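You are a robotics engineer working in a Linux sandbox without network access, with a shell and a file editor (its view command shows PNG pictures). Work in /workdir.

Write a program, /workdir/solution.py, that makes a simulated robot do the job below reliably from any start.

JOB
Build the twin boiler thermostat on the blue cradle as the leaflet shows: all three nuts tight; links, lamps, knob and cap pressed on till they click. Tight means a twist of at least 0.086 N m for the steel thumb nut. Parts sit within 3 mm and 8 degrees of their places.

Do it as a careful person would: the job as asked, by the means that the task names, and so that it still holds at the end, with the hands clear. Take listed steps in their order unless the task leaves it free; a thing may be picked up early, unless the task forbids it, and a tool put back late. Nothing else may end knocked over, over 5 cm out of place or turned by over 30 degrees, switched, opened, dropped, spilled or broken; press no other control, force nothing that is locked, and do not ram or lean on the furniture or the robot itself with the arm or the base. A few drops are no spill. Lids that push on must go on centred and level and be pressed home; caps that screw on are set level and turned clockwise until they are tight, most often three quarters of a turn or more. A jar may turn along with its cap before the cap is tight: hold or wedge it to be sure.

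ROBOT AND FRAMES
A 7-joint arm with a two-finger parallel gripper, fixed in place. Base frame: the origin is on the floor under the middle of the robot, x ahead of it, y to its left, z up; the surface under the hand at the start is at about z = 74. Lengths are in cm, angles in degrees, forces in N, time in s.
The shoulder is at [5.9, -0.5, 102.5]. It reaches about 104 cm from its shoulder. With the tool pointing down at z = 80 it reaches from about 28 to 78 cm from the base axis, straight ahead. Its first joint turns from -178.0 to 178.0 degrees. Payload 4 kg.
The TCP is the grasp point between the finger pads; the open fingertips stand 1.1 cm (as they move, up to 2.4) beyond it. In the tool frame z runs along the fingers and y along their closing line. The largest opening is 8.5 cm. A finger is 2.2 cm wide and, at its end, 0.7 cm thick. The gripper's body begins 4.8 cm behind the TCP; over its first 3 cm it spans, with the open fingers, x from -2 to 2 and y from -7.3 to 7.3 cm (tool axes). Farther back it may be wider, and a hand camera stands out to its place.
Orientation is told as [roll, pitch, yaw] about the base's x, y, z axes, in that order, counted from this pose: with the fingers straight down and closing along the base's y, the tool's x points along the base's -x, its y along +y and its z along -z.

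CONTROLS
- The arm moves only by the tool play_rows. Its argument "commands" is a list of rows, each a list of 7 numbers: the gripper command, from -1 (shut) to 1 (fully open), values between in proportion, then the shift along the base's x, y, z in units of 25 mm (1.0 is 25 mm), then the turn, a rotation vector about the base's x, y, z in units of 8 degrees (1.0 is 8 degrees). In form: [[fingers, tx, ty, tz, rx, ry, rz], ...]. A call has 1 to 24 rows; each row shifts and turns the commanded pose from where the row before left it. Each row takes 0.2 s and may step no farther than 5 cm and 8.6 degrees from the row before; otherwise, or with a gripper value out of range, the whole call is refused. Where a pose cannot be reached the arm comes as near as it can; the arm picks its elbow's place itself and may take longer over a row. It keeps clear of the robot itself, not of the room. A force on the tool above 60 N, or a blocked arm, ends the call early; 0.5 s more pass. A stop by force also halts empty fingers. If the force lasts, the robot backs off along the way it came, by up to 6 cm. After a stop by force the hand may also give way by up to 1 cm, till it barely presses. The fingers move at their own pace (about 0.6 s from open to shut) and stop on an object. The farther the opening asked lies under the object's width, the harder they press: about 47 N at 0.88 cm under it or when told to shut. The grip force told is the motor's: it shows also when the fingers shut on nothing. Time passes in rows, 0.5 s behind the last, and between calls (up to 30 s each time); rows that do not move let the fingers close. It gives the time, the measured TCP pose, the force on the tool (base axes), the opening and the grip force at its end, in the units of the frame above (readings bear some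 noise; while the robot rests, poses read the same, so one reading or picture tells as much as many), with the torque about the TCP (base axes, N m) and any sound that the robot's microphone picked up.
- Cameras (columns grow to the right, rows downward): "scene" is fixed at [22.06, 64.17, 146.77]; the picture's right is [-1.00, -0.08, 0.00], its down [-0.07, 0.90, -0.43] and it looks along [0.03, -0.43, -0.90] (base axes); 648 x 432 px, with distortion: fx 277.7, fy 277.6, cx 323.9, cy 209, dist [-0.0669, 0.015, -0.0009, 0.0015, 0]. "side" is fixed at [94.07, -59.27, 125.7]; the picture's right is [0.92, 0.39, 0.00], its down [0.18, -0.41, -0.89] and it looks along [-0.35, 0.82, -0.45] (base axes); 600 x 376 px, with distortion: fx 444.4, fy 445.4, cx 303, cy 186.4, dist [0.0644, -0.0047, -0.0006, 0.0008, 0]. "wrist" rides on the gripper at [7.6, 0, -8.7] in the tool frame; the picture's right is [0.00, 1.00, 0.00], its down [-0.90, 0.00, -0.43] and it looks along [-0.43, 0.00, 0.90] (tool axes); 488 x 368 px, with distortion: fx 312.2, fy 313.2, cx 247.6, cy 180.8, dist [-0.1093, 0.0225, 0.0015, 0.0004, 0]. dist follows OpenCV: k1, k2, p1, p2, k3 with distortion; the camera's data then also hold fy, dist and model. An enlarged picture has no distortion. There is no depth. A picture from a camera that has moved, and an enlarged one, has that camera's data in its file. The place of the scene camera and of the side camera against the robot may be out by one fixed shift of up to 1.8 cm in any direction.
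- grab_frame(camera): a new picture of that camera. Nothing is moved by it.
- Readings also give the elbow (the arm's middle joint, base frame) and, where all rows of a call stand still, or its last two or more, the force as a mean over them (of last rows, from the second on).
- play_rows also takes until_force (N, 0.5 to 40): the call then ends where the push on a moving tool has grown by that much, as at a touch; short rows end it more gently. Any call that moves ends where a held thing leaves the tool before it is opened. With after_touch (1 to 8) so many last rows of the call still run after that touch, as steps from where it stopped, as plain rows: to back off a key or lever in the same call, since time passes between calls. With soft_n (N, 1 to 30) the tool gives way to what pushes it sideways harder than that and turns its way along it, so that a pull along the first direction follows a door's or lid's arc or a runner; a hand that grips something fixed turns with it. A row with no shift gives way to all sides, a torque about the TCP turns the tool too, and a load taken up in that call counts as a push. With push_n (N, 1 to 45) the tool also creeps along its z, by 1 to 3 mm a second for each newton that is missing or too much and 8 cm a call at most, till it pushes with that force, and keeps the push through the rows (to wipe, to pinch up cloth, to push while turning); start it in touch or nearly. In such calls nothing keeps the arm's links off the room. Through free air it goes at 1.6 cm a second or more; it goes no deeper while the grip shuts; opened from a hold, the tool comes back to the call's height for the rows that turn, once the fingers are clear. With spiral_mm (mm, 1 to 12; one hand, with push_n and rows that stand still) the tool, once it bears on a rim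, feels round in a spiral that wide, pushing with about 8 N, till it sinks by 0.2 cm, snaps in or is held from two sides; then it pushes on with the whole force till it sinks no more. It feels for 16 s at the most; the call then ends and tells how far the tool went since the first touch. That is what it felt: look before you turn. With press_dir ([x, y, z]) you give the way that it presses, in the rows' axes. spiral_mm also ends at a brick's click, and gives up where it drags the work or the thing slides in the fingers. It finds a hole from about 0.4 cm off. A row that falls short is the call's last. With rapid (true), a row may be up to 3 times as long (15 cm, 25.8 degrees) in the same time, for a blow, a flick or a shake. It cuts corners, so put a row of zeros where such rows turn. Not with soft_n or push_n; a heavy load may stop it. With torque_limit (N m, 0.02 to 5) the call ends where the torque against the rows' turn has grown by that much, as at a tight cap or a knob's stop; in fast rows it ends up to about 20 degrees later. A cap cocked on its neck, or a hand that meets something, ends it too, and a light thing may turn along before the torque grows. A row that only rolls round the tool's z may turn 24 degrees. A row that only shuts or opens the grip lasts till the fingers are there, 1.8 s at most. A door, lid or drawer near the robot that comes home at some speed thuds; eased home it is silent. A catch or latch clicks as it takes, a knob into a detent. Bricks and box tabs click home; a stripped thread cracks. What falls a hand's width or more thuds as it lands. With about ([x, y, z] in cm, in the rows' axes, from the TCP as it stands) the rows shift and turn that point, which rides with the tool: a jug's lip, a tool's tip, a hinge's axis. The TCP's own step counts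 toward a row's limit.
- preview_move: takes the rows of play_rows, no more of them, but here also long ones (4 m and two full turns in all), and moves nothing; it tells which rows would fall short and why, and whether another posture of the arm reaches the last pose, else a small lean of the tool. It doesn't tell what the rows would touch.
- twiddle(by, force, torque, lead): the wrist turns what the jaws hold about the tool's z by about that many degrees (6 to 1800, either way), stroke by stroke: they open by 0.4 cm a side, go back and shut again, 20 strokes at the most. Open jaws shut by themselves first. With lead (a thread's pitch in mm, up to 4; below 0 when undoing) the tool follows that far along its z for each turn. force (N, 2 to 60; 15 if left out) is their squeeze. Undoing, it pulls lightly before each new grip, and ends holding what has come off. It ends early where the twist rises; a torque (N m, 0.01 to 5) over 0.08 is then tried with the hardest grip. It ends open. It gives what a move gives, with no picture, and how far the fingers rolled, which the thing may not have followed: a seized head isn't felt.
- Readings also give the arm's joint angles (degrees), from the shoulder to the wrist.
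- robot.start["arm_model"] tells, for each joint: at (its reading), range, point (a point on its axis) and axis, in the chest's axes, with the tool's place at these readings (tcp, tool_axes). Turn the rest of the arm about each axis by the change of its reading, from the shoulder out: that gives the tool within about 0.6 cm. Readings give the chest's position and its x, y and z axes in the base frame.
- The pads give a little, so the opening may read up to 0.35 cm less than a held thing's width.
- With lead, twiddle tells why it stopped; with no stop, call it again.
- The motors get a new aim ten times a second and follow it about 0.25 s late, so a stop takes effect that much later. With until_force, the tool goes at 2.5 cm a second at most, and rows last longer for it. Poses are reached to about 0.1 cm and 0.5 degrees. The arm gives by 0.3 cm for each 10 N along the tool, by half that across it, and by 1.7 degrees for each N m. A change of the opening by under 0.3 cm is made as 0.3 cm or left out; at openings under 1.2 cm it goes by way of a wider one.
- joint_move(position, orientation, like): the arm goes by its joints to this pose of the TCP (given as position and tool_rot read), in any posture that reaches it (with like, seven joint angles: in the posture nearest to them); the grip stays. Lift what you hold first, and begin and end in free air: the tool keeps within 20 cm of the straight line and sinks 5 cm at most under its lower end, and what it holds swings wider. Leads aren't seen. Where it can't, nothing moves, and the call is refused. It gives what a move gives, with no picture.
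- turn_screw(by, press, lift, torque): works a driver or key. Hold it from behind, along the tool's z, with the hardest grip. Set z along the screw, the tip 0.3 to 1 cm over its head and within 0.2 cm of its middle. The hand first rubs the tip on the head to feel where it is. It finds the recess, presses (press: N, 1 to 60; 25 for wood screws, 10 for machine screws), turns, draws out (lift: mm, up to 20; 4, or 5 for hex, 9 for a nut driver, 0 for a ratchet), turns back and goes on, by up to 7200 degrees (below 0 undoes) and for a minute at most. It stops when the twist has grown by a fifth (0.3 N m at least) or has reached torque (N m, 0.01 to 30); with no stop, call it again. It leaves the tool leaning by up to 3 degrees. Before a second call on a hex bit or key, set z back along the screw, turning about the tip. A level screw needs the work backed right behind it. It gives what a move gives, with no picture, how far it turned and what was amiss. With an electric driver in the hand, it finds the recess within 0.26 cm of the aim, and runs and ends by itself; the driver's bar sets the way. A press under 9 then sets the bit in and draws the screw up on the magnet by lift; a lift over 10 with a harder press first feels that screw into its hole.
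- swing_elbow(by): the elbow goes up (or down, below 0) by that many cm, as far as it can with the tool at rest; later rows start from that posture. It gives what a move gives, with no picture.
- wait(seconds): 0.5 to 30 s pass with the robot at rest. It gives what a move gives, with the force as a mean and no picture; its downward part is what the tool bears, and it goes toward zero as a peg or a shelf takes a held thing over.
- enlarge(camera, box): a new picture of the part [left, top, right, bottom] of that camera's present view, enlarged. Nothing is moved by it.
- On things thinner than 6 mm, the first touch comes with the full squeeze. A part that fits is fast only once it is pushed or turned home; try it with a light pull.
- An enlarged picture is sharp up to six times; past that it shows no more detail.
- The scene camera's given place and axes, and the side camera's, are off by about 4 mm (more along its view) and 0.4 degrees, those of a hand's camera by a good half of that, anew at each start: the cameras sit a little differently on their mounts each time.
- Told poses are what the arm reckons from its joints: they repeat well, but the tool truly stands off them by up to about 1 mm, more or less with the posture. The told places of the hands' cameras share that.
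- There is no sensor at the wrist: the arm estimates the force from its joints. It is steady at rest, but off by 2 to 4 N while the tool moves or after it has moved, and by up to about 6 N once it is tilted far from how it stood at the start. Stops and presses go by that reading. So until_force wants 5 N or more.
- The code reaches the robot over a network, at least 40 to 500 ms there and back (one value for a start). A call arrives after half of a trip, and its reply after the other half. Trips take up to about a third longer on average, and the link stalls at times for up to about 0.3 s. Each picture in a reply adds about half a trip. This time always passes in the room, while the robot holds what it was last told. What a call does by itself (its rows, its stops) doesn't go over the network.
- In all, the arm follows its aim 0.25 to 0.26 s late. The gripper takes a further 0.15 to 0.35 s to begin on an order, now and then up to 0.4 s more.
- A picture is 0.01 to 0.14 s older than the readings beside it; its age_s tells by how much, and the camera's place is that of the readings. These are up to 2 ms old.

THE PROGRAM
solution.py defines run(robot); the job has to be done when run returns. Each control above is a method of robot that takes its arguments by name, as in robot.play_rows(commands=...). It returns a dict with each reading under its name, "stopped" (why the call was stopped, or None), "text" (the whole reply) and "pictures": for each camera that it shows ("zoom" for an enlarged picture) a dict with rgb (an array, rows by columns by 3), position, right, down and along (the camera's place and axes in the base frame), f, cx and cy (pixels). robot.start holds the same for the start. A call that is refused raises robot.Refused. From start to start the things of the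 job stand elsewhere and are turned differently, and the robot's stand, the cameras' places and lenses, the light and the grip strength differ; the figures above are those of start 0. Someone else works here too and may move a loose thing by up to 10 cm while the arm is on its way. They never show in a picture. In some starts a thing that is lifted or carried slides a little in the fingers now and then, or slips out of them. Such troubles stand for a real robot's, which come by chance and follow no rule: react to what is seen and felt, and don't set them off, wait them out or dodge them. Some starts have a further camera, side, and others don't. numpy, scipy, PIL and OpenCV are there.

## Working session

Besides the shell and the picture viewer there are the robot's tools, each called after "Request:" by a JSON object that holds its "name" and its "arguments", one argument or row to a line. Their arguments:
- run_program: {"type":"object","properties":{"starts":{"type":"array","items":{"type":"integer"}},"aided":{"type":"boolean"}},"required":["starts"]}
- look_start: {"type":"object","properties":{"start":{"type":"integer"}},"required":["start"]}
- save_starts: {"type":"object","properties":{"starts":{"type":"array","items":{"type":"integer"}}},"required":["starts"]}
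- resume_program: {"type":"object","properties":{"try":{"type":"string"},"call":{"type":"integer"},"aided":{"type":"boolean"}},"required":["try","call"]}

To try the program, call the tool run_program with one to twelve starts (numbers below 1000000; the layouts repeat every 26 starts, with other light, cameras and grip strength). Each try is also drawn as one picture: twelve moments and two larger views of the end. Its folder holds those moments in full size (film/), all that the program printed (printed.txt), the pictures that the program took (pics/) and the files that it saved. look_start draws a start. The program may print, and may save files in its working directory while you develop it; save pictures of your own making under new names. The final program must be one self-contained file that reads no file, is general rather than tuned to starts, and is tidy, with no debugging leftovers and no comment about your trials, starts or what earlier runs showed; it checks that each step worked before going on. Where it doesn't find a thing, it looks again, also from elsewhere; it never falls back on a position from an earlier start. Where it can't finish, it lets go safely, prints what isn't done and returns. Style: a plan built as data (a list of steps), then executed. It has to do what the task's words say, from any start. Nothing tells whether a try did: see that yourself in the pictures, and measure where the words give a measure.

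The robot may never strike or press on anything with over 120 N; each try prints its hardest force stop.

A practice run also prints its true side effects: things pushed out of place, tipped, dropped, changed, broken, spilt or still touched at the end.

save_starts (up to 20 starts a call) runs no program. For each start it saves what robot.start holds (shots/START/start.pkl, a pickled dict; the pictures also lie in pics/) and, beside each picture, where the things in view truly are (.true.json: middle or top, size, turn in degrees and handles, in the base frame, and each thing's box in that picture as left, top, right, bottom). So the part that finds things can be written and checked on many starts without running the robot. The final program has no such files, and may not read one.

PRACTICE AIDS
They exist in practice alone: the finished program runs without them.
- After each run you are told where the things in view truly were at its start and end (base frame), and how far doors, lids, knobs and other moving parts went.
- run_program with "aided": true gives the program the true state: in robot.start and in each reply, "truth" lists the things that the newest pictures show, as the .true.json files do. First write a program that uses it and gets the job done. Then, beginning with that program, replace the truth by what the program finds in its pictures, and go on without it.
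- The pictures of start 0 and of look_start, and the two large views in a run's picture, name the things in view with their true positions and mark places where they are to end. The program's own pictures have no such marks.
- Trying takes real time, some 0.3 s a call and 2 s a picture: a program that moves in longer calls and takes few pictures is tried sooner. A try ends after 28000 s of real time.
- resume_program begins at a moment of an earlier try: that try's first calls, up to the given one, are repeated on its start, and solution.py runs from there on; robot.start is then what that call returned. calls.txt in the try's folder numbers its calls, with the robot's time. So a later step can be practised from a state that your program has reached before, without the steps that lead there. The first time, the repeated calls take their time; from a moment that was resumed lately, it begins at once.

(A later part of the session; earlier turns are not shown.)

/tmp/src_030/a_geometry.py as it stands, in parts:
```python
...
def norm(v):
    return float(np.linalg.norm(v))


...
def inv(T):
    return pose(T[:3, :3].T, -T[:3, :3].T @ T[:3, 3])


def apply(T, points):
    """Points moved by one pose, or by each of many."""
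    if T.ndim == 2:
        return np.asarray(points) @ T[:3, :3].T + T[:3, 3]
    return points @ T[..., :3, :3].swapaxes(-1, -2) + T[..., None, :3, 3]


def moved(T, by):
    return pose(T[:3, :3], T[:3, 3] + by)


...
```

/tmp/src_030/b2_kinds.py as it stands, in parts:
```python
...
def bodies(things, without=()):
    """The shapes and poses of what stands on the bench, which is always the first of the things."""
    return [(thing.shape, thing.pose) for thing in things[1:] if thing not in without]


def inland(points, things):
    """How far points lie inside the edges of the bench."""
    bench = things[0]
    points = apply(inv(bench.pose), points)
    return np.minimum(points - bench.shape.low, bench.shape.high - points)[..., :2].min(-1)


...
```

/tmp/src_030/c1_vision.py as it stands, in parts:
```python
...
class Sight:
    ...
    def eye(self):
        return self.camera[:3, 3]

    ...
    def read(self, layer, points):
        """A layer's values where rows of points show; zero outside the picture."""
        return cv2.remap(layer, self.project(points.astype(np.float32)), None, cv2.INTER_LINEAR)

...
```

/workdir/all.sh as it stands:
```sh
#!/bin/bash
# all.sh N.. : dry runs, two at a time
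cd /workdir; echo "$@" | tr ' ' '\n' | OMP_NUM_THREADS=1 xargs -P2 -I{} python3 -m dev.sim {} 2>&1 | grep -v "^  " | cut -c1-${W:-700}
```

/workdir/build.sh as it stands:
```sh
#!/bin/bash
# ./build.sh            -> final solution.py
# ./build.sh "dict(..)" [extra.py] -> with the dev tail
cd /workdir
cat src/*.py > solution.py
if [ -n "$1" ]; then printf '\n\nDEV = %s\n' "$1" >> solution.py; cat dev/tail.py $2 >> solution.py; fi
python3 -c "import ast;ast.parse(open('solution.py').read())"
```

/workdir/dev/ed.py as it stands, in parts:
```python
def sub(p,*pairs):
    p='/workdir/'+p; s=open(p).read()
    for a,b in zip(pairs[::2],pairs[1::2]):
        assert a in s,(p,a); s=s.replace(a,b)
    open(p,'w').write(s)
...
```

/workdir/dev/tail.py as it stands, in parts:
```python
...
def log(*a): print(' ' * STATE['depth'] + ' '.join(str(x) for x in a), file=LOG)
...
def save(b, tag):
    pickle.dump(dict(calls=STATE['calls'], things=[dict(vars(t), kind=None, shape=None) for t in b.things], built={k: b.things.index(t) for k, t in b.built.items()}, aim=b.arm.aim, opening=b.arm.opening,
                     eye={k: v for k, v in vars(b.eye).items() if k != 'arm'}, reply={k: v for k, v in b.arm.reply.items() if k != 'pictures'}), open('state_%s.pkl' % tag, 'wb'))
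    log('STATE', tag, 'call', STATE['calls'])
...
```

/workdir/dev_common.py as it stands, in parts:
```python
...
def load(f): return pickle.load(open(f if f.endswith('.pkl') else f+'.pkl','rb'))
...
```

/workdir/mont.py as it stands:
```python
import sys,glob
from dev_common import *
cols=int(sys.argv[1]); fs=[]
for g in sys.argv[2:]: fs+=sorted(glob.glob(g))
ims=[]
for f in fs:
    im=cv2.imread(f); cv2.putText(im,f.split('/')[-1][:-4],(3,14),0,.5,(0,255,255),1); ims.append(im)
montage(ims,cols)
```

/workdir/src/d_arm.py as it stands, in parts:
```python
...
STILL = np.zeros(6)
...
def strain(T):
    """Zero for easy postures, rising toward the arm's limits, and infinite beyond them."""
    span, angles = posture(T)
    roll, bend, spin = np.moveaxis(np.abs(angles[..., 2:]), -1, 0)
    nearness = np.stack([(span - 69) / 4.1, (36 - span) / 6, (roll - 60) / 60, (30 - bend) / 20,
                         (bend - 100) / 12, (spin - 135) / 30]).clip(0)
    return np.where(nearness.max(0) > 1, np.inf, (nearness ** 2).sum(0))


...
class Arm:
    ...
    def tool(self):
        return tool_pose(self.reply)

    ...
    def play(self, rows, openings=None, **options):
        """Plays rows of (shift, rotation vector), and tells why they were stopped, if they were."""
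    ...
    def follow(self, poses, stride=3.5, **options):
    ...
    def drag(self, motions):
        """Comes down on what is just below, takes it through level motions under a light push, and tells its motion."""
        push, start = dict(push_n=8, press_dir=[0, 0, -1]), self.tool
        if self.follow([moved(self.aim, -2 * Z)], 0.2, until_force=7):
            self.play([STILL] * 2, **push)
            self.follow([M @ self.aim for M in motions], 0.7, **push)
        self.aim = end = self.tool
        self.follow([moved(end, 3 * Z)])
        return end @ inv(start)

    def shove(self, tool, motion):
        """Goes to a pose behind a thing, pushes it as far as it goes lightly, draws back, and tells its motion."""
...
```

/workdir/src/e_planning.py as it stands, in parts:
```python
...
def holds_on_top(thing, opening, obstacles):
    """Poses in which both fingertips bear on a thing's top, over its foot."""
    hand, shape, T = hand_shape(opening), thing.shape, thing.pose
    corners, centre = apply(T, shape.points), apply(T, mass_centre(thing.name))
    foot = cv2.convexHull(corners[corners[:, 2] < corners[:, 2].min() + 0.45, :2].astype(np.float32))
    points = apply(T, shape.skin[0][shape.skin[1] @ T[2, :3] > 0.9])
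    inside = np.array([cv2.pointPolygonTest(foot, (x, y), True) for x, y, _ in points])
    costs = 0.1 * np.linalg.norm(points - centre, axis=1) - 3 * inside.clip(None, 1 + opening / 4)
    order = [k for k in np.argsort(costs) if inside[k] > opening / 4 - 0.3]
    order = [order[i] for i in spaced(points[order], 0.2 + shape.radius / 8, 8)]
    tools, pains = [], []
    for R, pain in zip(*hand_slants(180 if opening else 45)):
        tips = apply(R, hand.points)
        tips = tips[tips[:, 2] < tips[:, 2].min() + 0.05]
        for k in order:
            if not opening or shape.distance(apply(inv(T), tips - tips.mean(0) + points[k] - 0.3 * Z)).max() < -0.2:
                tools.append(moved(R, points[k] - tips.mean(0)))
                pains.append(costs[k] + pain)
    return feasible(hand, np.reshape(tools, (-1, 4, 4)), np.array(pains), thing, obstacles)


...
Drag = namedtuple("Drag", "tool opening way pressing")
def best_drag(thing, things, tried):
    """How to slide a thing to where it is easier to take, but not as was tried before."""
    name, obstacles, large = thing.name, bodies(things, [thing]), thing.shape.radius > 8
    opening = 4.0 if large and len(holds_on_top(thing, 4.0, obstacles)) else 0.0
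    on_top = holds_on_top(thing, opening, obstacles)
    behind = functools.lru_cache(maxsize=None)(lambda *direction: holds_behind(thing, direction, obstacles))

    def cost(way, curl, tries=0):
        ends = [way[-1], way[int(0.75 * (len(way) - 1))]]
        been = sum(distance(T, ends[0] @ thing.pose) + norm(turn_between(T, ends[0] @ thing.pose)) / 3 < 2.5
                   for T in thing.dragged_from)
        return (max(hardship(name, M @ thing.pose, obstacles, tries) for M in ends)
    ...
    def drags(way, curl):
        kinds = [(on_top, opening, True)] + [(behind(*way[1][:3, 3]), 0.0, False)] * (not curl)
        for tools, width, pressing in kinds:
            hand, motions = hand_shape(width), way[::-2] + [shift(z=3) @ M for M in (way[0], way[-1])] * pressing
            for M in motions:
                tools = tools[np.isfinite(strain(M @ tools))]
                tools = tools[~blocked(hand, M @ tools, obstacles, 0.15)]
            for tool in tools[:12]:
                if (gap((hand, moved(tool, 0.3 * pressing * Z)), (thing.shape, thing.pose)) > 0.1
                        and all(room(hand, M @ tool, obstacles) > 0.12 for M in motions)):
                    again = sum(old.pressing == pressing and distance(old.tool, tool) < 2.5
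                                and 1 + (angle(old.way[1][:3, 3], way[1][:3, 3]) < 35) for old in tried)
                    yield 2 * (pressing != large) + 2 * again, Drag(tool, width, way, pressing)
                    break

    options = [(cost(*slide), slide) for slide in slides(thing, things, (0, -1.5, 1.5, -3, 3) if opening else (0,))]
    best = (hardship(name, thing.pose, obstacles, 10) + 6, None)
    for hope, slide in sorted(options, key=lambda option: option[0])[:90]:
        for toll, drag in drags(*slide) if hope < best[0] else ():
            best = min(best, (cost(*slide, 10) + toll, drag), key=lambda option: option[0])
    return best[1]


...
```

```bash
cd /workdir && cat > /tmp/e4.py <<'E'
exec(open('/workdir/dev/ed.py').read())
sub('src/e_planning.py','pains.append(costs[k] + pain)','pains.append(costs[k] + pain + 8 * abs(R[2, 1]))',
'''                    yield 2 * (pressing != large) + 2 * again, Drag(tool, width, way, pressing)
''','''                    doubt = height / 2 + 8 * abs(tool[2, 1]) if pressing else 1 + thing.shape.radius / 3
                    yield doubt + 2 * again, Drag(tool, width, way, pressing)
''','''    name, obstacles, large = thing.name, bodies(things, [thing]), thing.shape.radius > 8
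    opening = 4.0 if large and len''','''    name, obstacles, height = thing.name, bodies(things, [thing]), np.ptp(apply(thing.pose, thing.shape.points)[:, 2])
    opening = 4.0 if thing.shape.radius > 8 and len''','obstacles, 10) + 6, None)','obstacles, 10) + 8, None)')
sub('src/d_arm.py','''        if self.follow([moved(self.aim, -2 * Z)], 0.2, until_force=7):
            self.play([STILL] * 2, **push)
            self.follow([M @ self.aim for M in motions], 0.7, **push)
        self.aim = end = self.tool
        self.follow([moved(end, 3 * Z)])
        return end @ inv(start)
''','''        if self.follow([moved(self.aim, -2 * Z)], 0.2, until_force=7):
            self.play([STILL] * 2, **push)
            start = self.tool
            self.follow([M @ self.aim for M in motions], 0.7, **push)
        self.aim = end = self.tool
        self.follow([moved(end, 3 * Z)])
        return end @ inv(start) if end[2, 3] > start[2, 3] - 0.6 else np.eye(4)
''','''(bend - 100) / 12, (spin - 135) / 30])''','''(bend - 100) / 12, (spin - 135) / 30, (angles[..., 0] - 90) / 20])''')
E
python3 /tmp/e4.py;  W=420 ./all.sh 0 5 12 21 17 15 | cut -c1-420; ./build.sh "dict(keep=1,drop=range(7,13),times=2,chance=0.85,stop=13,only=[0,1,2,5,6,7,8,9,10,11,12])"
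```

```text
== 0 76s back plate: MOVE sleeve(w1.7 t0) take(w5.8 t0) | left terminal block: take(w1.4 t0) take(w3.6 t0) | control thermostat: take(w4.2 t0) take(w4.2 t60) [24s] | hood: DRAG hood [96. 17. 77.] [-14.  -5.   0.] r22 t40 7s take(w5.8 t15)
== 5 135s left sleeve: DRAG sleeve [35. 70. 75.] [4. 3. 0.] r0 t20 12s take(w1.2 t18) take(w1.2 t42) take(w1.7 t0) [26s] | control thermostat: take(w3.4 t16) take(w0.6 t59) [27s] | safety limiter: take(w4.2 t45) take(w4.2 t45) | clamp bar: DRAG bar [33. 82. 74.] [  6. -10.   0.] r0 t30 2s DRAG bar [38. 72. 74.] [10. -4.  0.] r0 t20 14s take(w2.0 t30) [21s]
== 12 68s safety limiter: take(w1.0 t32) take(w4.2 t0) | hood: DRAG hood [97. 27. 77.] [-14.  -5.   0.] r45 t50 12s take(w5.8 t15)
== 21 30s hood: DRAG hood [96. 17. 77.] [  3. -19.   0.] r-57 t50 2s take(w5.8 t45)
== 17 89s back plate: MOVE control(w3.4 t14) take(w5.8 t0) | safety limiter: take(w1.0 t33) take(w4.2 t0) | clamp bar: DRAG bar [36. 71. 74.] [-3. -8.  0.] r0 t20 25s take(w2.0 t0) [27s] | hood: DRAG hood [81. 28. 77.] [-8.  0.  0.] r0 t20 17s take(w5.8 t15)
== 15 71s right sleeve: DRAG sleeve [29. 77. 75.] [10. -4.  0.] r0 t20 7s take(w1.2 t18) take(w1.2 t27) take(w1.7 t0) [23s] | safety limiter: take(w1.0 t39) take(w4.2 t0)
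```

Request:
{"name": "run_program", "arguments": {
  "starts": [1,4,9,19]
}}

```text
start 1: the program ran to its end; ended at 1274 s after 768 calls; force stops 0; side effects: none; picture: runs/033_start1/film.png
truly, at the start (base frame, cm): back plate middle [40.5, 29.9, 77.7], turned 116.0 degrees; brass immersion sleeve middle [35.2, 61.2, 77.0], turned -157.0 degrees; brass immersion sleeve middle [28.7, 65.9, 77.0], turned -48.0 degrees; control thermostat middle [37.8, 43.8, 75.7], turned 122.0 degrees; safety limiter middle [41.2, 17.9, 76.1], turned 39.0 degrees; clamp bar middle [29.0, 54.8, 74.4], turned 139.0 degrees; terminal block middle [67.7, 8.6, 75.7], turned -42.0 degrees; cable gland middle [75.7, 1.4, 75.4], turned -42.0 degrees; terminal block middle [71.4, 5.2, 75.7], turned -42.0 degrees; cable gland middle [79.7, -2.3, 75.4], turned -42.0 degrees; housing hood middle [85.4, 20.3, 76.8], turned 57.0 degrees; link plug middle [63.4, 3.7, 75.1], turned -42.0 degrees; link plug middle [67.1, 0.4, 75.1], turned -42.0 degrees; steel thumb nut middle [61.3, -0.8, 74.9], turned -42.0 degrees; steel thumb nut middle [65.4, -4.4, 74.9], turned -42.0 degrees; steel thumb nut middle [69.5, -8.1, 74.9], turned -42.0 degrees
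truly, at the end (base frame, cm): back plate middle [55.8, 27.6, 83.9], turned 135.0 degrees; brass immersion sleeve middle [53.8, 29.8, 79.1], turned -105.0 degrees; brass immersion sleeve middle [57.9, 25.6, 79.0], turned 15.0 degrees; control thermostat middle [53.9, 29.7, 82.6], turned 135.0 degrees; safety limiter middle [11.9, 14.2, 6.7], turned 49.0 degrees; clamp bar middle [57.8, 25.8, 85.0], turned 133.0 degrees; terminal block middle [50.5, 32.9, 82.5], turned 135.0 degrees; cable gland middle [75.7, 1.4, 75.4], turned -42.0 degrees; terminal block middle [61.1, 22.3, 82.5], turned 135.0 degrees; cable gland middle [79.7, -2.3, 75.4], turned -42.0 degrees; housing hood middle [85.4, 20.3, 76.8], turned 57.0 degrees; link plug middle [50.5, 32.9, 83.8], turned -45.0 degrees; link plug middle [61.1, 22.3, 83.8], turned -45.0 degrees; steel thumb nut middle [55.8, 27.6, 85.9], turned 32.0 degrees; steel thumb nut middle [65.4, -4.4, 74.9], turned -42.0 degrees; steel thumb nut middle [69.5, -8.1, 74.9], turned -42.0 degrees
DROP control thermostat
control thermostat: the control slipped out of the fingers
DROP safety limiter
safety limiter: the limiter slipped out of the fingers
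safety limiter: the limiter is not to be seen
safety limiter: the limiter is not where it was
safety limiter: the limiter is not to be seen
safety limiter: the limiter is not to be seen
safety limiter: the limiter is not to be seen
safety limiter: the limiter is not to be seen
safety limiter: the limiter is not to be seen
safety limiter: the limiter is not where it was
safety limiter: the limiter is not to be seen
safety limiter: the limiter is not to be seen
safety limiter: the limiter is not where it was
SKIP safety limiter
DROP clamp bar
clamp bar: the bar slipped out of the fingers
clamp bar: the bar is not where it was
DROP clamp bar
clamp bar: the bar slipped out of the fingers
real 1690 s, calls 768

start 4: the program ran to its end; ended at 1848 s after 978 calls; force stops 0; side effects: none; picture: runs/033_start4/film.png
truly, at the start (base frame, cm): back plate middle [24.5, 53.8, 77.7], turned -49.0 degrees; brass immersion sleeve middle [64.3, 51.2, 77.0], turned 117.0 degrees; brass immersion sleeve middle [49.5, 48.1, 77.8], turned 33.0 degrees; control thermostat middle [18.0, 72.2, 75.7], turned -22.0 degrees; safety limiter middle [42.5, 43.4, 76.1], turned -79.0 degrees; clamp bar middle [26.2, 65.8, 74.4], turned -72.0 degrees; terminal block middle [65.1, 29.2, 75.7], turned -45.0 degrees; cable gland middle [72.8, 21.7, 75.4], turned -45.0 degrees; terminal block middle [68.7, 25.7, 75.7], turned -45.0 degrees; cable gland middle [76.7, 17.8, 75.4], turned -45.0 degrees; housing hood middle [74.3, 37.1, 76.8], turned 146.0 degrees; link plug middle [60.6, 24.6, 75.1], turned -45.0 degrees; link plug middle [64.1, 21.0, 75.1], turned -45.0 degrees; steel thumb nut middle [58.3, 20.2, 74.9], turned -45.0 degrees; steel thumb nut middle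 [62.3, 16.3, 74.9], turned -45.0 degrees; steel thumb nut middle [66.2, 12.4, 74.9], turned -45.0 degrees
truly, at the end (base frame, cm): back plate middle [52.3, 45.3, 83.9], turned -45.0 degrees; brass immersion sleeve middle [50.2, 47.4, 79.0], turned 15.0 degrees; brass immersion sleeve middle [54.3, 43.3, 79.0], turned 14.0 degrees; control thermostat middle [50.3, 47.4, 82.6], turned 135.0 degrees; safety limiter middle [54.3, 43.3, 82.5], turned -45.0 degrees; clamp bar middle [52.3, 45.4, 85.1], turned 134.0 degrees; terminal block middle [47.0, 50.7, 82.5], turned 135.0 degrees; cable gland middle [67.9, 22.8, 75.4], turned -57.0 degrees; terminal block middle [57.6, 40.1, 82.5], turned -45.0 degrees; cable gland middle [70.8, 18.1, 75.4], turned -56.0 degrees; housing hood middle [74.3, 37.1, 76.8], turned 146.0 degrees; link plug middle [47.0, 50.7, 83.8], turned 135.0 degrees; link plug middle [57.6, 40.1, 83.8], turned 134.0 degrees; steel thumb nut middle [52.6, 18.8, 74.7], turned 121.0 degrees; steel thumb nut middle [51.0, 30.7, 74.7], turned 123.0 degrees; steel thumb nut middle [52.3, 45.3, 86.0], turned 2.0 degrees
DROP left link
left link: the link slipped out of the fingers
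DROP left link
left link: the link slipped out of the fingers
DROP right link
right link: the link slipped out of the fingers
DROP right link
right link: the link slipped out of the fingers
DROP control thermostat
control thermostat: the control slipped out of the fingers
DROP safety limiter
safety limiter: the limiter slipped out of the fingers
DROP safety limiter
safety limiter: the limiter slipped out of the fingers
DROP clamp bar
clamp bar: the bar slipped out of the fingers
DROP clamp bar
clamp bar: the bar slipped out of the fingers
clamp bar: the bar slipped out of the fingers
clamp bar: the arm did not arrive (stopped in row 1: the held thing left the tool; the commanded pose is now the measured one)
DROP middle nut
middle nut: the nut slipped out of the fingers
middle nut: the nut is not where it was
middle nut: the nut is not where it was
DROP middle nut
middle nut: the nut slipped out of the fingers
middle nut: the fingers did not close on the nut as they should
middle nut: the fingers did not close on the nut as they should
middle nut: the fingers did not close on the nut as they should
middle nut: the fingers did not close on the nut as they should
middle nut: the fingers did not close on the nut as they should
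middle nut: the fingers did not close on the nut as they should
middle nut: the fingers did not close on the nut as they should
real 2050 s, calls 978

start 9: the program ran to its end; ended at 1424 s after 838 calls; force stops 0; side effects: tw control on the floor; picture: runs/033_start9/film.png
truly, at the start (base frame, cm): back plate middle [29.3, 40.0, 77.7], turned 144.0 degrees; brass immersion sleeve middle [41.5, 41.0, 77.0], turned 149.0 degrees; brass immersion sleeve middle [68.7, 39.3, 74.7], turned 159.0 degrees; control thermostat middle [61.8, 31.3, 76.9], turned 0.0 degrees; safety limiter middle [21.3, 70.4, 75.7], turned 16.0 degrees; clamp bar middle [31.4, 52.5, 74.4], turned 161.0 degrees; terminal block middle [70.2, 14.0, 75.7], turned -51.0 degrees; cable gland middle [77.0, 5.7, 75.4], turned -51.0 degrees; terminal block middle [73.4, 10.2, 75.7], turned -51.0 degrees; cable gland middle [80.4, 1.5, 75.4], turned -51.0 degrees; housing hood middle [88.6, 17.5, 76.8], turned 140.0 degrees; link plug middle [65.2, 9.9, 75.1], turned -51.0 degrees; link plug middle [68.3, 6.1, 75.1], turned -51.0 degrees; steel thumb nut middle [62.5, 5.8, 74.9], turned -51.0 degrees; steel thumb nut middle [65.9, 1.5, 74.9], turned -51.0 degrees; steel thumb nut middle [69.4, -2.7, 74.9], turned -51.0 degrees
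truly, at the end (base frame, cm): back plate middle [59.4, 31.1, 83.9], turned 135.0 degrees; brass immersion sleeve middle [61.5, 29.1, 79.1], turned -165.0 degrees; brass immersion sleeve middle [57.3, 33.2, 79.0], turned -166.0 degrees; control thermostat middle [35.4, -31.2, 1.7], turned 111.0 degrees; safety limiter middle [61.4, 29.1, 82.6], turned -45.0 degrees; clamp bar middle [59.3, 31.1, 85.0], turned -45.0 degrees; terminal block middle [54.1, 36.5, 82.5], turned 135.0 degrees; cable gland middle [77.0, 5.7, 75.4], turned -51.0 degrees; terminal block middle [64.7, 25.9, 82.5], turned 135.0 degrees; cable gland middle [80.4, 1.5, 75.4], turned -51.0 degrees; housing hood middle [88.6, 17.5, 76.8], turned 140.0 degrees; link plug middle [54.1, 36.5, 83.8], turned 135.0 degrees; link plug middle [64.7, 25.9, 83.8], turned -45.0 degrees; steel thumb nut middle [59.4, 31.1, 85.9], turned -156.0 degrees; steel thumb nut middle [65.9, 1.5, 74.9], turned -51.0 degrees; steel thumb nut middle [69.4, -2.7, 74.9], turned -51.0 degrees
DROP left link
left link: the link slipped out of the fingers
DROP left link
left link: the link slipped out of the fingers
DROP control thermostat
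control thermostat: the control slipped out of the fingers
control thermostat: the control is not to be seen
control thermostat: the control is not to be seen
control thermostat: the control is not to be seen
control thermostat: the control is not to be seen
control thermostat: the control is not to be seen
control thermostat: the control is not to be seen
control thermostat: the control is not to be seen
control thermostat: the control is not to be seen
control thermostat: the control is not to be seen
control thermostat: the control is not to be seen
control thermostat: the control is not to be seen
SKIP control thermostat
DROP safety limiter
safety limiter: the limiter slipped out of the fingers
DROP safety limiter
safety limiter: the limiter slipped out of the fingers
DROP clamp bar
clamp bar: the bar slipped out of the fingers
DROP middle nut
middle nut: the nut slipped out of the fingers
real 1463 s, calls 838

start 19: the program ran to its end; ended at 1964 s after 929 calls; force stops 0; side effects: none; picture: runs/033_start19/film.png
truly, at the start (base frame, cm): back plate middle [7.4, 65.5, 77.7], turned 62.0 degrees; brass immersion sleeve middle [19.4, 43.6, 77.0], turned 135.0 degrees; brass immersion sleeve middle [23.2, 76.4, 77.0], turned 125.0 degrees; control thermostat middle [37.0, 24.0, 75.7], turned 99.0 degrees; safety limiter middle [36.9, 35.4, 75.7], turned 86.0 degrees; clamp bar middle [27.7, 36.1, 74.4], turned 39.0 degrees; terminal block middle [61.2, 22.8, 75.7], turned -55.0 degrees; cable gland middle [67.3, 14.0, 75.4], turned -55.0 degrees; terminal block middle [64.1, 18.7, 75.7], turned -55.0 degrees; cable gland middle [70.5, 9.5, 75.4], turned -55.0 degrees; housing hood middle [83.2, 37.4, 76.8], turned -147.0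 degrees; link plug middle [55.9, 19.1, 75.1], turned -55.0 degrees; link plug middle [58.7, 15.0, 75.1], turned -55.0 degrees; steel thumb nut middle [52.9, 15.2, 74.9], turned -55.0 degrees; steel thumb nut middle [56.0, 10.6, 74.9], turned -55.0 degrees; steel thumb nut middle [59.2, 6.1, 74.9], turned -55.0 degrees
truly, at the end (base frame, cm): back plate middle [45.3, 38.2, 83.9], turned 135.0 degrees; brass immersion sleeve middle [43.3, 40.4, 79.1], turned -165.0 degrees; brass immersion sleeve middle [47.4, 36.1, 79.0], turned 15.0 degrees; control thermostat middle [43.3, 40.3, 82.6], turned 135.0 degrees; safety limiter middle [0.4, 21.6, 6.3], turned 89.0 degrees; clamp bar middle [45.4, 38.2, 85.0], turned -47.0 degrees; terminal block middle [40.0, 43.5, 82.5], turned -45.0 degrees; cable gland middle [67.3, 14.0, 75.4], turned -55.0 degrees; terminal block middle [50.6, 32.9, 82.5], turned 135.0 degrees; cable gland middle [70.5, 9.5, 75.4], turned -55.0 degrees; housing hood middle [83.2, 37.4, 76.8], turned -147.0 degrees; link plug middle [40.0, 43.5, 83.8], turned -45.0 degrees; link plug middle [50.6, 32.9, 83.8], turned 134.0 degrees; steel thumb nut middle [48.7, 8.4, 74.7], turned 67.0 degrees; steel thumb nut middle [45.3, 38.2, 85.9], turned -177.0 degrees; steel thumb nut middle [59.2, 6.1, 74.9], turned -55.0 degrees
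DROP left link
left link: the link slipped out of the fingers
DROP left link
left link: the link slipped out of the fingers
left link: the link does not go into its place
left link: the link seems to be upside down
left link: the link could not be turned the right way
DROP right link
right link: the link slipped out of the fingers
DROP right link
right link: the link slipped out of the fingers
right link: the link does not go into its place
right link: the link seems to be upside down
DROP control thermostat
control thermostat: the control slipped out of the fingers
DROP safety limiter
safety limiter: the limiter slipped out of the fingers
DROP safety limiter
safety limiter: the limiter slipped out of the fingers
safety limiter: the limiter is not where it was
safety limiter: the limiter is not where it was
safety limiter: the limiter is not where it was
safety limiter: the limiter is not where it was
safety limiter: the limiter is not to be seen
safety limiter: the limiter is not to be seen
safety limiter: the limiter is not to be seen
safety limiter: the arm did not arrive (out of reach)
safety limiter: the arm did not arrive (out of reach)
safety limiter: the arm did not arrive (out of reach)
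SKIP safety limiter
DROP clamp bar
clamp bar: the bar slipped out of the fingers
DROP clamp bar
clamp bar: the bar slipped out of the fingers
DROP middle nut
middle nut: the nut slipped out of the fingers
DROP middle nut
middle nut: the nut slipped out of the fingers
real 2139 s, calls 929
```

```bash
cd /workdir && cat > /tmp/t3.py <<'E'
from dev.off import *
import re
for run in sorted(glob.glob('runs/03[023]*')):
    b = load(run[5:], sorted(int(re.findall(r'_(\d+)\.pkl', f)[0]) for f in glob.glob(run + '/state_*.pkl'))[0]); out = []; L = open(run + '/log.txt').read().split('\n')
    for i, l in enumerate(L):
        if 'DROP' in l:
            p = np.array([float(x) for x in re.search(r'\[(.*)\]', l).group(1).split()]); name = re.search(r'the (.*) slipped', ' '.join(L[i:i + 8][k] for k in range(8) if 'slipped' in L[i + k])[:60]).group(1).split()[0] if any('slipped' in x for x in L[i:i + 8]) else '?'
            f = next((re.search(r'\) \[[^]]*\] \[([^]]*)\]', x) for x in L[i:i + 25] if 'find ' + name in x and re.search(r'\[0\.[4-9]', x)), None)
            q = np.array([float(x) for x in f.group(1).split()]) if f else None
            out.append('%s in%.0f h%.0f%s' % (name[:4], inland(p, b.things), p[2] - 74, ' ?' if q is None else ' r%.0f' % norm((q - p)[:2])))
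    print(run[5:], '; '.join(out))
E
PYTHONPATH=$PYTHONPATH:/workdir python3 /tmp/t3.py
```

```text
030_start24 term in22 h21 r17; link in23 h14 r1; cont in26 h26 r22; limi in34 h12 r7
030_start27 link in12 h7 r1; nut in7 h7 r0
030_start28 glan in23 h15 r7; term in20 h8 r0; link in14 h13 r3; hood in30 h18 r11
030_start29 slee in20 h18 r3; glan in18 h8 r2; term in19 h18 r2; nut in18 h18 r3
032_start12 plat in14 h13 r2; plat in33 h14 r3; slee in25 h24 r7; slee in19 h12 r4; slee in16 h11 r13; glan in23 h13 r4; glan in23 h14 r8; term in23 h21 r8; term in15 h13 r1; term in22 h15 r1; term in18 h21 r1
032_start15 plat in13 h13 r1; plat in12 h12 r0; slee in28 h18 r7; slee in34 h7 r3; slee in12 h21 r4; slee in8 h13 r11; glan in26 h21 r18; glan in23 h15 ?; glan in22 h15 r23; glan in34 h13 ?; term in20 h16 r2; term in20 h7 ?; term in12 h4 r2; term in21 h21 r11
032_start24 cont in20 h4 r6; slee in4 h24 r6; slee in8 h9 r9; slee in24 h24 r12; slee in26 h9 r2; glan in23 h21 r21; glan in26 h18 r16; glan in18 h8 r9; glan in23 h15 r7; term in22 h21 r0; term in22 h15 r16
032_start6 plat in13 h9 r0; slee in12 h21 r5; slee in13 h11 r7; slee in22 h24 r0; glan in24 h21 r19; glan in22 h17 r2; glan in17 h8 r6; term in19 h21 r0; term in21 h15 r14
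033_start1 cont in22 h18 r20; limi in6 h25 ?; bar in26 h21 r3; bar in23 h21 r5
033_start19 link in17 h16 r4; link in13 h13 r0; link in16 h5 r0; link in16 h7 r0; cont in3 h7 r5; limi in11 h9 r7; limi in5 h7 ?; bar in16 h21 r6; bar in9 h14 r11; nut in15 h18 r7; nut in16 h19 r20
033_start4 link in23 h19 r4; link in20 h8 r8; link in14 h5 r0; link in15 h15 r4; cont in13 h8 r8; limi in15 h12 r8; limi in11 h8 r3; bar in19 h7 r0; bar in21 h21 r3; nut in18 h21 r16; nut in20 h18 ?
033_start9 link in23 h21 r3; link in11 h9 r5; cont in22 h29 ?; limi in14 h16 r10; limi in22 h19 ?; bar in24 h21 r15; nut in7 h10 r0
```

```bash
cd /workdir && r=runs/033_start4; n=$(grep -n "fingers did not close" $r/log.txt | grep "! take" | head -1 | cut -d: -f1); sed -n "$((n-32)),$((n+22))p" $r/log.txt | grep -v "> carry\|! carry\|! do" | sed 's/ e \[[^]]*\]//' | cut -c1-120 | uniq -f2
```

```text
#838 play 2  t1525 [46.85, 29.81, 88.38] F [-1.0, 1.3, -0.8] w 8.51 0.1 j3 -28 
find nut (True,) [0.85, 0.85, 0.84] [49.97 32.1  74.73] [ 1. -0. -0.]
#840 play 7  t1527 [50.06, 32.11, 86.29] F [-1.9, 0.7, 0.1] w 8.51 0.1 j3 -32 
f241 nut q0.76 s0.81 v1.00 [-0.01  0.01  0.21  0.92  0.99 -0.38]
f243 nut q0.76 s0.81 v1.00 [-0.01 -0.01  0.17  0.76  0.81 -0.24]
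#842 play 22  t1534 [45.97, 35.37, 79.92] F [-0.9, -1.1, -0.2] w 2.6 0.1 j3 11 
f245 nut q0.70 s0.77 v1.00 [ 0.04 -0.02 -0.02  0.4   0.74 -0.22]
f246 nut q0.67 s0.71 v1.00 [ 0.   -0.   -0.    0.    0.   -0.33]
#844 play 1  t1535 [47.44, 34.23, 78.2] F [0.8, -0.8, -0.5] w 2.6 0.0 j3 12 
#845 play 5 {'until_force': 9} t1537 [48.69, 33.19, 76.49] F [-2.2, 1.5, 3.3] w 2.56 0.1 j3 13 
#846 play 2  t1538 [48.8, 33.15, 76.49] F [-0.2, 2.0, 2.7] w 1.48 24.7 j3 13 
#847 play 4  t1540 [48.73, 33.14, 77.89] F [-1.7, 1.6, -0.8] w 1.48 24.6 j3 13 
> bring (1711s)
#848 play 24  t1546 [48.8, 33.16, 85.94] F [1.0, 0.1, 0.9] w 1.48 24.9 j3 -15 
#849 play 8  t1548 [48.76, 33.24, 77.54] F [0.3, -0.9, 0.7] w 1.48 25.3 j3 -19 
f247 nut q0.44 s0.71 v0.98 [-0.05 -0.03 -0.05 -0.02 -1.66  0.09]
f248 nut q0.30 s0.60 v0.98 [-0.01 -0.05 -0.06 -0.   20.91  0.83]
#851 play 1  t1549 [48.79, 33.21, 77.17] F [-0.4, -1.7, -0.5] w 1.48 25.2 j3 -20 
#852 play 2  t1550 [48.89, 33.17, 76.54] F [0.7, -0.8, 1.9] w 1.48 24.9 j3 -20 
#853 play 8 {'until_force': 7} t1551 [48.89, 33.22, 76.53] F [1.5, -0.3, 0.8] w 1.48 25.1 j3 -19 stopped in row 5: TOUCH
= lower 0.47
#854 play 2  t1553 [48.9, 33.22, 76.52] F [1.5, -0.4, -0.6] w 2.28 0.2 j3 -19 
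#855 play 4  t1554 [46.39, 35.63, 80.17] F [1.0, 1.4, -1.2] w 2.28 0.1 j3 -21 
> take nut (1724s)
#856 play 11  t1558 [49.99, 31.95, 81.71] F [-1.3, 2.8, 0.7] w 2.6 0.2 j3 -34 
f249 nut q0.67 s0.72 v1.00 [ 0.07 -0.07  0.01 -0.28 -0.03 -0.17]
f250 nut q0.66 s0.72 v1.00 [ 0.  -0.   0.  -0.  -0.   0.4]
#858 play 1  t1559 [50.1, 31.91, 79.22] F [-1.3, 2.3, -0.9] w 2.6 0.0 j3 -34 
#859 play 6 {'until_force': 9} t1562 [50.16, 31.97, 77.53] F [-0.8, 1.7, -0.8] w 2.6 0.0 j3 -33 stopped in row 6: TOUCH
#860 play 4  t1563 [50.05, 31.9, 82.68] F [-0.3, 2.1, -1.1] w 2.6 0.1 j3 -35 
! take the fingers did not close on the nut as they should
> do middle nut (1731s)
> take nut (1731s)
#861 play 12  t1566 [46.88, 29.62, 88.04] F [-1.9, 1.2, -1.4] w 2.6 0.0 j3 -15 
#862 play 2  t1568 [46.9, 29.64, 88.06] F [-1.8, 1.2, -1.5] w 8.51 0.0 j3 -15 
find nut (True,) [0.73, 0.72, 0.72] [50.09 32.05 74.43] [-0. -0.  1.]
#864 play 7  t1571 [50.14, 32.07, 86.03] F [-0.6, 1.2, -1.0] w 8.51 0.1 j3 -17 
f251 nut q0.68 s0.62 v1.00 [-0.01 -0.01  0.16 -0.11  1.67 -0.  ]
f253 nut q0.68 s0.63 v1.00 [-0.    0.11  0.1  -0.14  1.64 -0.  ]
#866 play 10  t1576 [50.05, 32.09, 81.69] F [-1.4, 1.4, 0.7] w 2.56 0.1 j3 -30 
f255 nut q0.66 s0.72 v1.00 [-0.02 -0.1   0.01 -0.39  0.17 -1.87]
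f256 nut q0.65 s0.73 v1.00 [ 0.   -0.   -0.   -0.    0.   -0.91]
#868 play 1  t1577 [49.97, 31.97, 79.23] F [-2.3, 0.7, -2.1] w 2.56 0.1 j3 -29 
#869 play 6 {'until_force': 9} t1579 [50.14, 32.01, 77.8] F [1.3, 0.6, 0.9] w 2.56 0.1 j3 -29 stopped in row 6: TOUCH
#870 play 4  t1580 [50.02, 31.9, 82.78] F [-1.4, 1.2, -0.5] w 2.56 0.0 j3 -30 
! take the fingers did not close on the nut as they should
```

```bash
cd /workdir && r=runs/033_start4; n=$(grep -n "fingers did not close" $r/log.txt | grep "! take" | head -1 | cut -d: -f1); sed -n "$((n-5)),\$p" $r/log.txt | grep "until_force': 9\|find nut\|! take" | cut -c1-150; python3 mont.py 3 $r/f24{1,5,7,9}.jpg $r/f25{1,5}.jpg
```

```text
#859 play 6 {'until_force': 9} t1562 [50.16, 31.97, 77.53] e [-0.09 -0.04 -0.81] F [-0.8, 1.7, -0.8] w 2.6 0.0 j3 -33 stopped in row 6: TOUCH
! take the fingers did not close on the nut as they should
find nut (True,) [0.73, 0.72, 0.72] [50.09 32.05 74.43] [-0. -0.  1.]
#869 play 6 {'until_force': 9} t1579 [50.14, 32.01, 77.8] e [-0.08 -0.08 -1.08] F [1.3, 0.6, 0.9] w 2.56 0.1 j3 -29 stopped in row 6: TOUCH
! take the fingers did not close on the nut as they should
find nut (True,) [0.72, 0.71, 0.48] [50.04 32.03 74.44] [-0. -0. -1.]
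#879 play 5 {'until_force': 9} t1595 [50.04, 31.93, 77.85] e [-0.01  0.03 -1.13] F [-1.5, 2.1, -1.2] w 2.6 0.1 j3 -20 stopped in row 5: TOUCH
! take the fingers did not close on the nut as they should
find nut (True,) [0.73, 0.72, 0.72] [50.08 32.04 74.43] [-0. -0. -1.]
#889 play 6 {'until_force': 9} t1611 [50.04, 32.06, 77.84] e [-0.02 -0.05 -1.12] F [-4.0, 1.1, 0.8] w 2.64 0.4 j3 -5 stopped in row 6: TOUCH
! take the fingers did not close on the nut as they should
find nut (True,) [0.72, 0.72, 0.72] [50.05 32.01 74.42] [ 0. -0.  1.]
#899 play 6 {'until_force': 9} t1626 [50.0, 32.03, 77.86] e [ 0.04 -0.03 -1.14] F [-1.0, 1.3, 2.3] w 2.64 0.2 j3 -9 stopped in row 6: TOUCH
! take the fingers did not close on the nut as they should
find nut (True,) [0.72, 0.72, 0.72] [50.07 32.02 74.42] [ 0. -0.  1.]
#909 play 6 {'until_force': 9} t1641 [49.96, 32.07, 77.85] e [ 0.05 -0.08 -1.13] F [-2.3, 1.3, -0.1] w 2.56 0.2 j3 -12 stopped in row 6: TOUCH
! take the fingers did not close on the nut as they should
find nut (True,) [0.72, 0.71, 0.71] [50.07 32.03 74.44] [-0. -0. -1.]
#919 play 5 {'until_force': 9} t1656 [50.14, 31.96, 77.85] e [-0.09  0.01 -1.13] F [-1.8, 2.9, 1.4] w 2.6 0.1 j3 -22 stopped in row 5: TOUCH
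! take the fingers did not close on the nut as they should
find nut (True,) [0.73, 0.72, 0.72] [50.07 32.03 74.43] [-0. -0. -1.]
#929 play 6 {'until_force': 9} t1673 [50.08, 31.93, 76.73] e [ 0.01  0.03 -0.01] F [-1.9, 2.1, 1.2] w 2.56 0.0 j3 -31 
```

View /workdir/v.png

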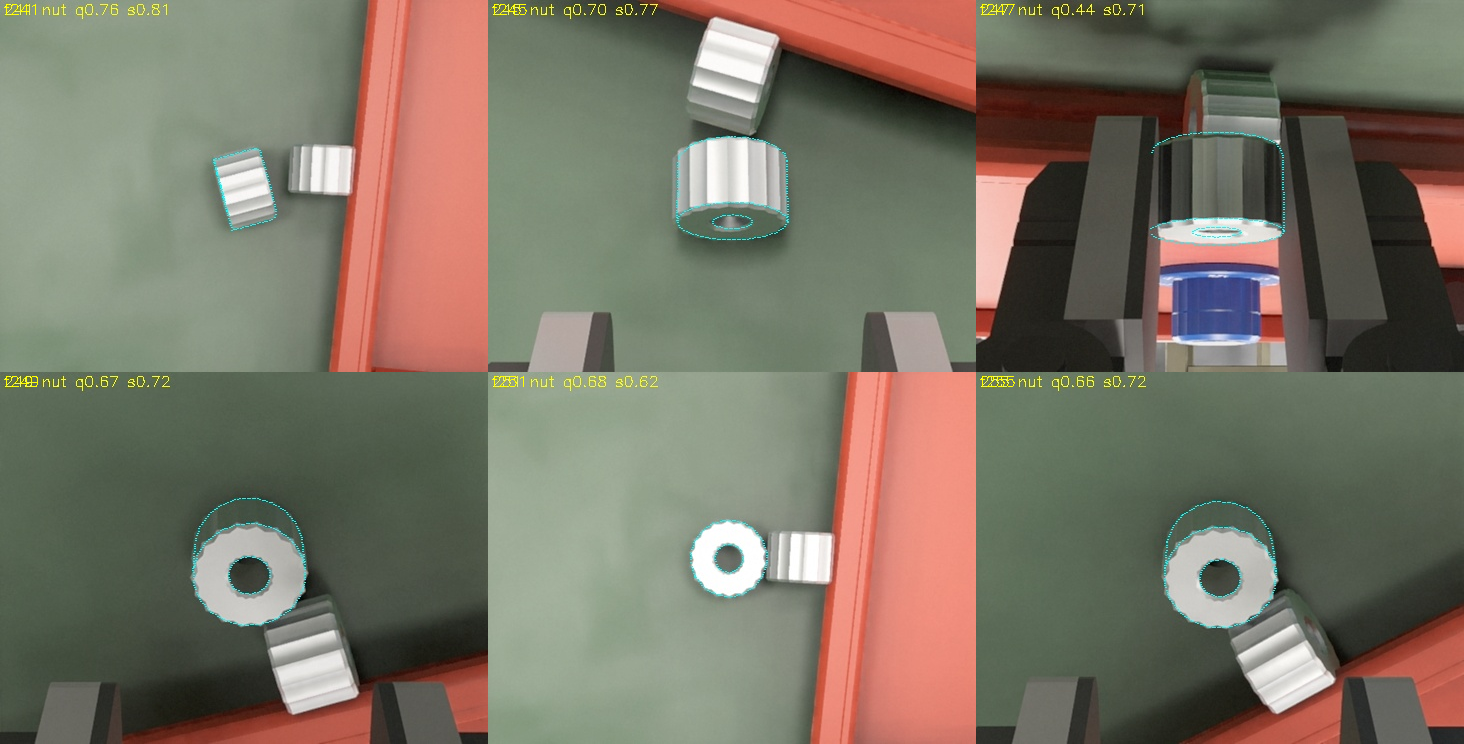

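```bash
cd /workdir && r=runs/033_start19; awk '/STATE 7 /,/STATE 9 /' $r/log.txt | grep "find link\|! do\|> examine\|^ *f[0-9]* link" | awk '/> examine/{c=0} /^ *f[0-9]/{c++; if(c>4||c%2==0) next} {print}' | cut -c1-100 | head -40
```

```text
f032 link q0.90 s0.92 v1.00 [0.05 0.02 0.02 0.63 0.28 0.39]
! do the link slipped out of the fingers
find link (True,) [0.52, 0.5, 0.5] [53.01 16.7  75.64] [0. 1. 0.]
> examine link (291s)
find link (True,) [0.93, 0.93, 0.87] [52.89 16.76 75.91] [-0.01  1.   -0.04]
f034 link q0.92 s0.92 v1.00 [-0.01  0.01 -0.04  0.48  0.26 -0.04]
f036 link q0.87 s0.81 v1.00 [-0.01 -0.01 -0.08 -0.13  0.22 -0.1 ]
! do the link slipped out of the fingers
find link (True,) [0.1, 0.09, 0.08] [35.71 58.43 81.89] [ 0.23  0.92 -0.31]
find link (True,) [0.56, 0.55, 0.51] [52.93 16.73 75.77] [-0.  1.  0.]
> examine link (366s)
find link (True,) [0.93, 0.85, 0.47] [52.87 16.76 75.9 ] [ 0.    1.   -0.05]
f042 link q0.90 s0.88 v1.00 [-0.01  0.01 -0.03 -0.18 -0.12 -0.2 ]
f044 link q0.83 s0.76 v1.00 [-0.    0.02 -0.07  0.11  0.2  -0.17]
! do the link does not go into its place
! do the link seems to be upside down
! do the link could not be turned the right way
! do the link slipped out of the fingers
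find link (True,) [0.76, 0.72, 0.71] [58.85 15.11 75.19] [-0.  0. -1.]
> examine link (673s)
find link (True,) [0.85, 0.85, 0.76] [58.79 15.07 74.79] [0. 0. 1.]
f084 link q0.81 s0.70 v1.00 [ 0.01  0.04  0.5  -1.27 -0.56  0.22]
f086 link q0.80 s0.70 v1.00 [-0.03  0.03  0.21 -0.87 -0.45  0.16]
! do the link slipped out of the fingers
find link (True,) [0.15, 0.14, 0.13] [32.2  60.49 81.67] [-0.  1. -0.]
find link (True,) [0.72, 0.72, 0.7] [58.9  15.09 75.18] [-0.01  0.   -1.  ]
> examine link (747s)
find link (True,) [0.74, 0.69, 0.68] [58.85 15.08 74.8 ] [ 0. -0.  1.]
f092 link q0.76 s0.66 v1.00 [-0.07 -0.02  0.37 -2.29  0.73  0.3 ]
f094 link q0.73 s0.61 v1.00 [-0.08 -0.04  0.1   0.54  0.41  0.02]
! do the link does not go into its place
! do the link seems to be upside down
```

```bash
cd /workdir && r=runs/033_start19; python3 mont.py 4 $r/f0{32,33,34,41,42,83,84,92}.jpg; python3 -c "
from PIL import Image; im=Image.open('v.png'); im.resize((im.width*3//4, im.height*3//4)).save('v.png')"
```

```text
(no output)
```

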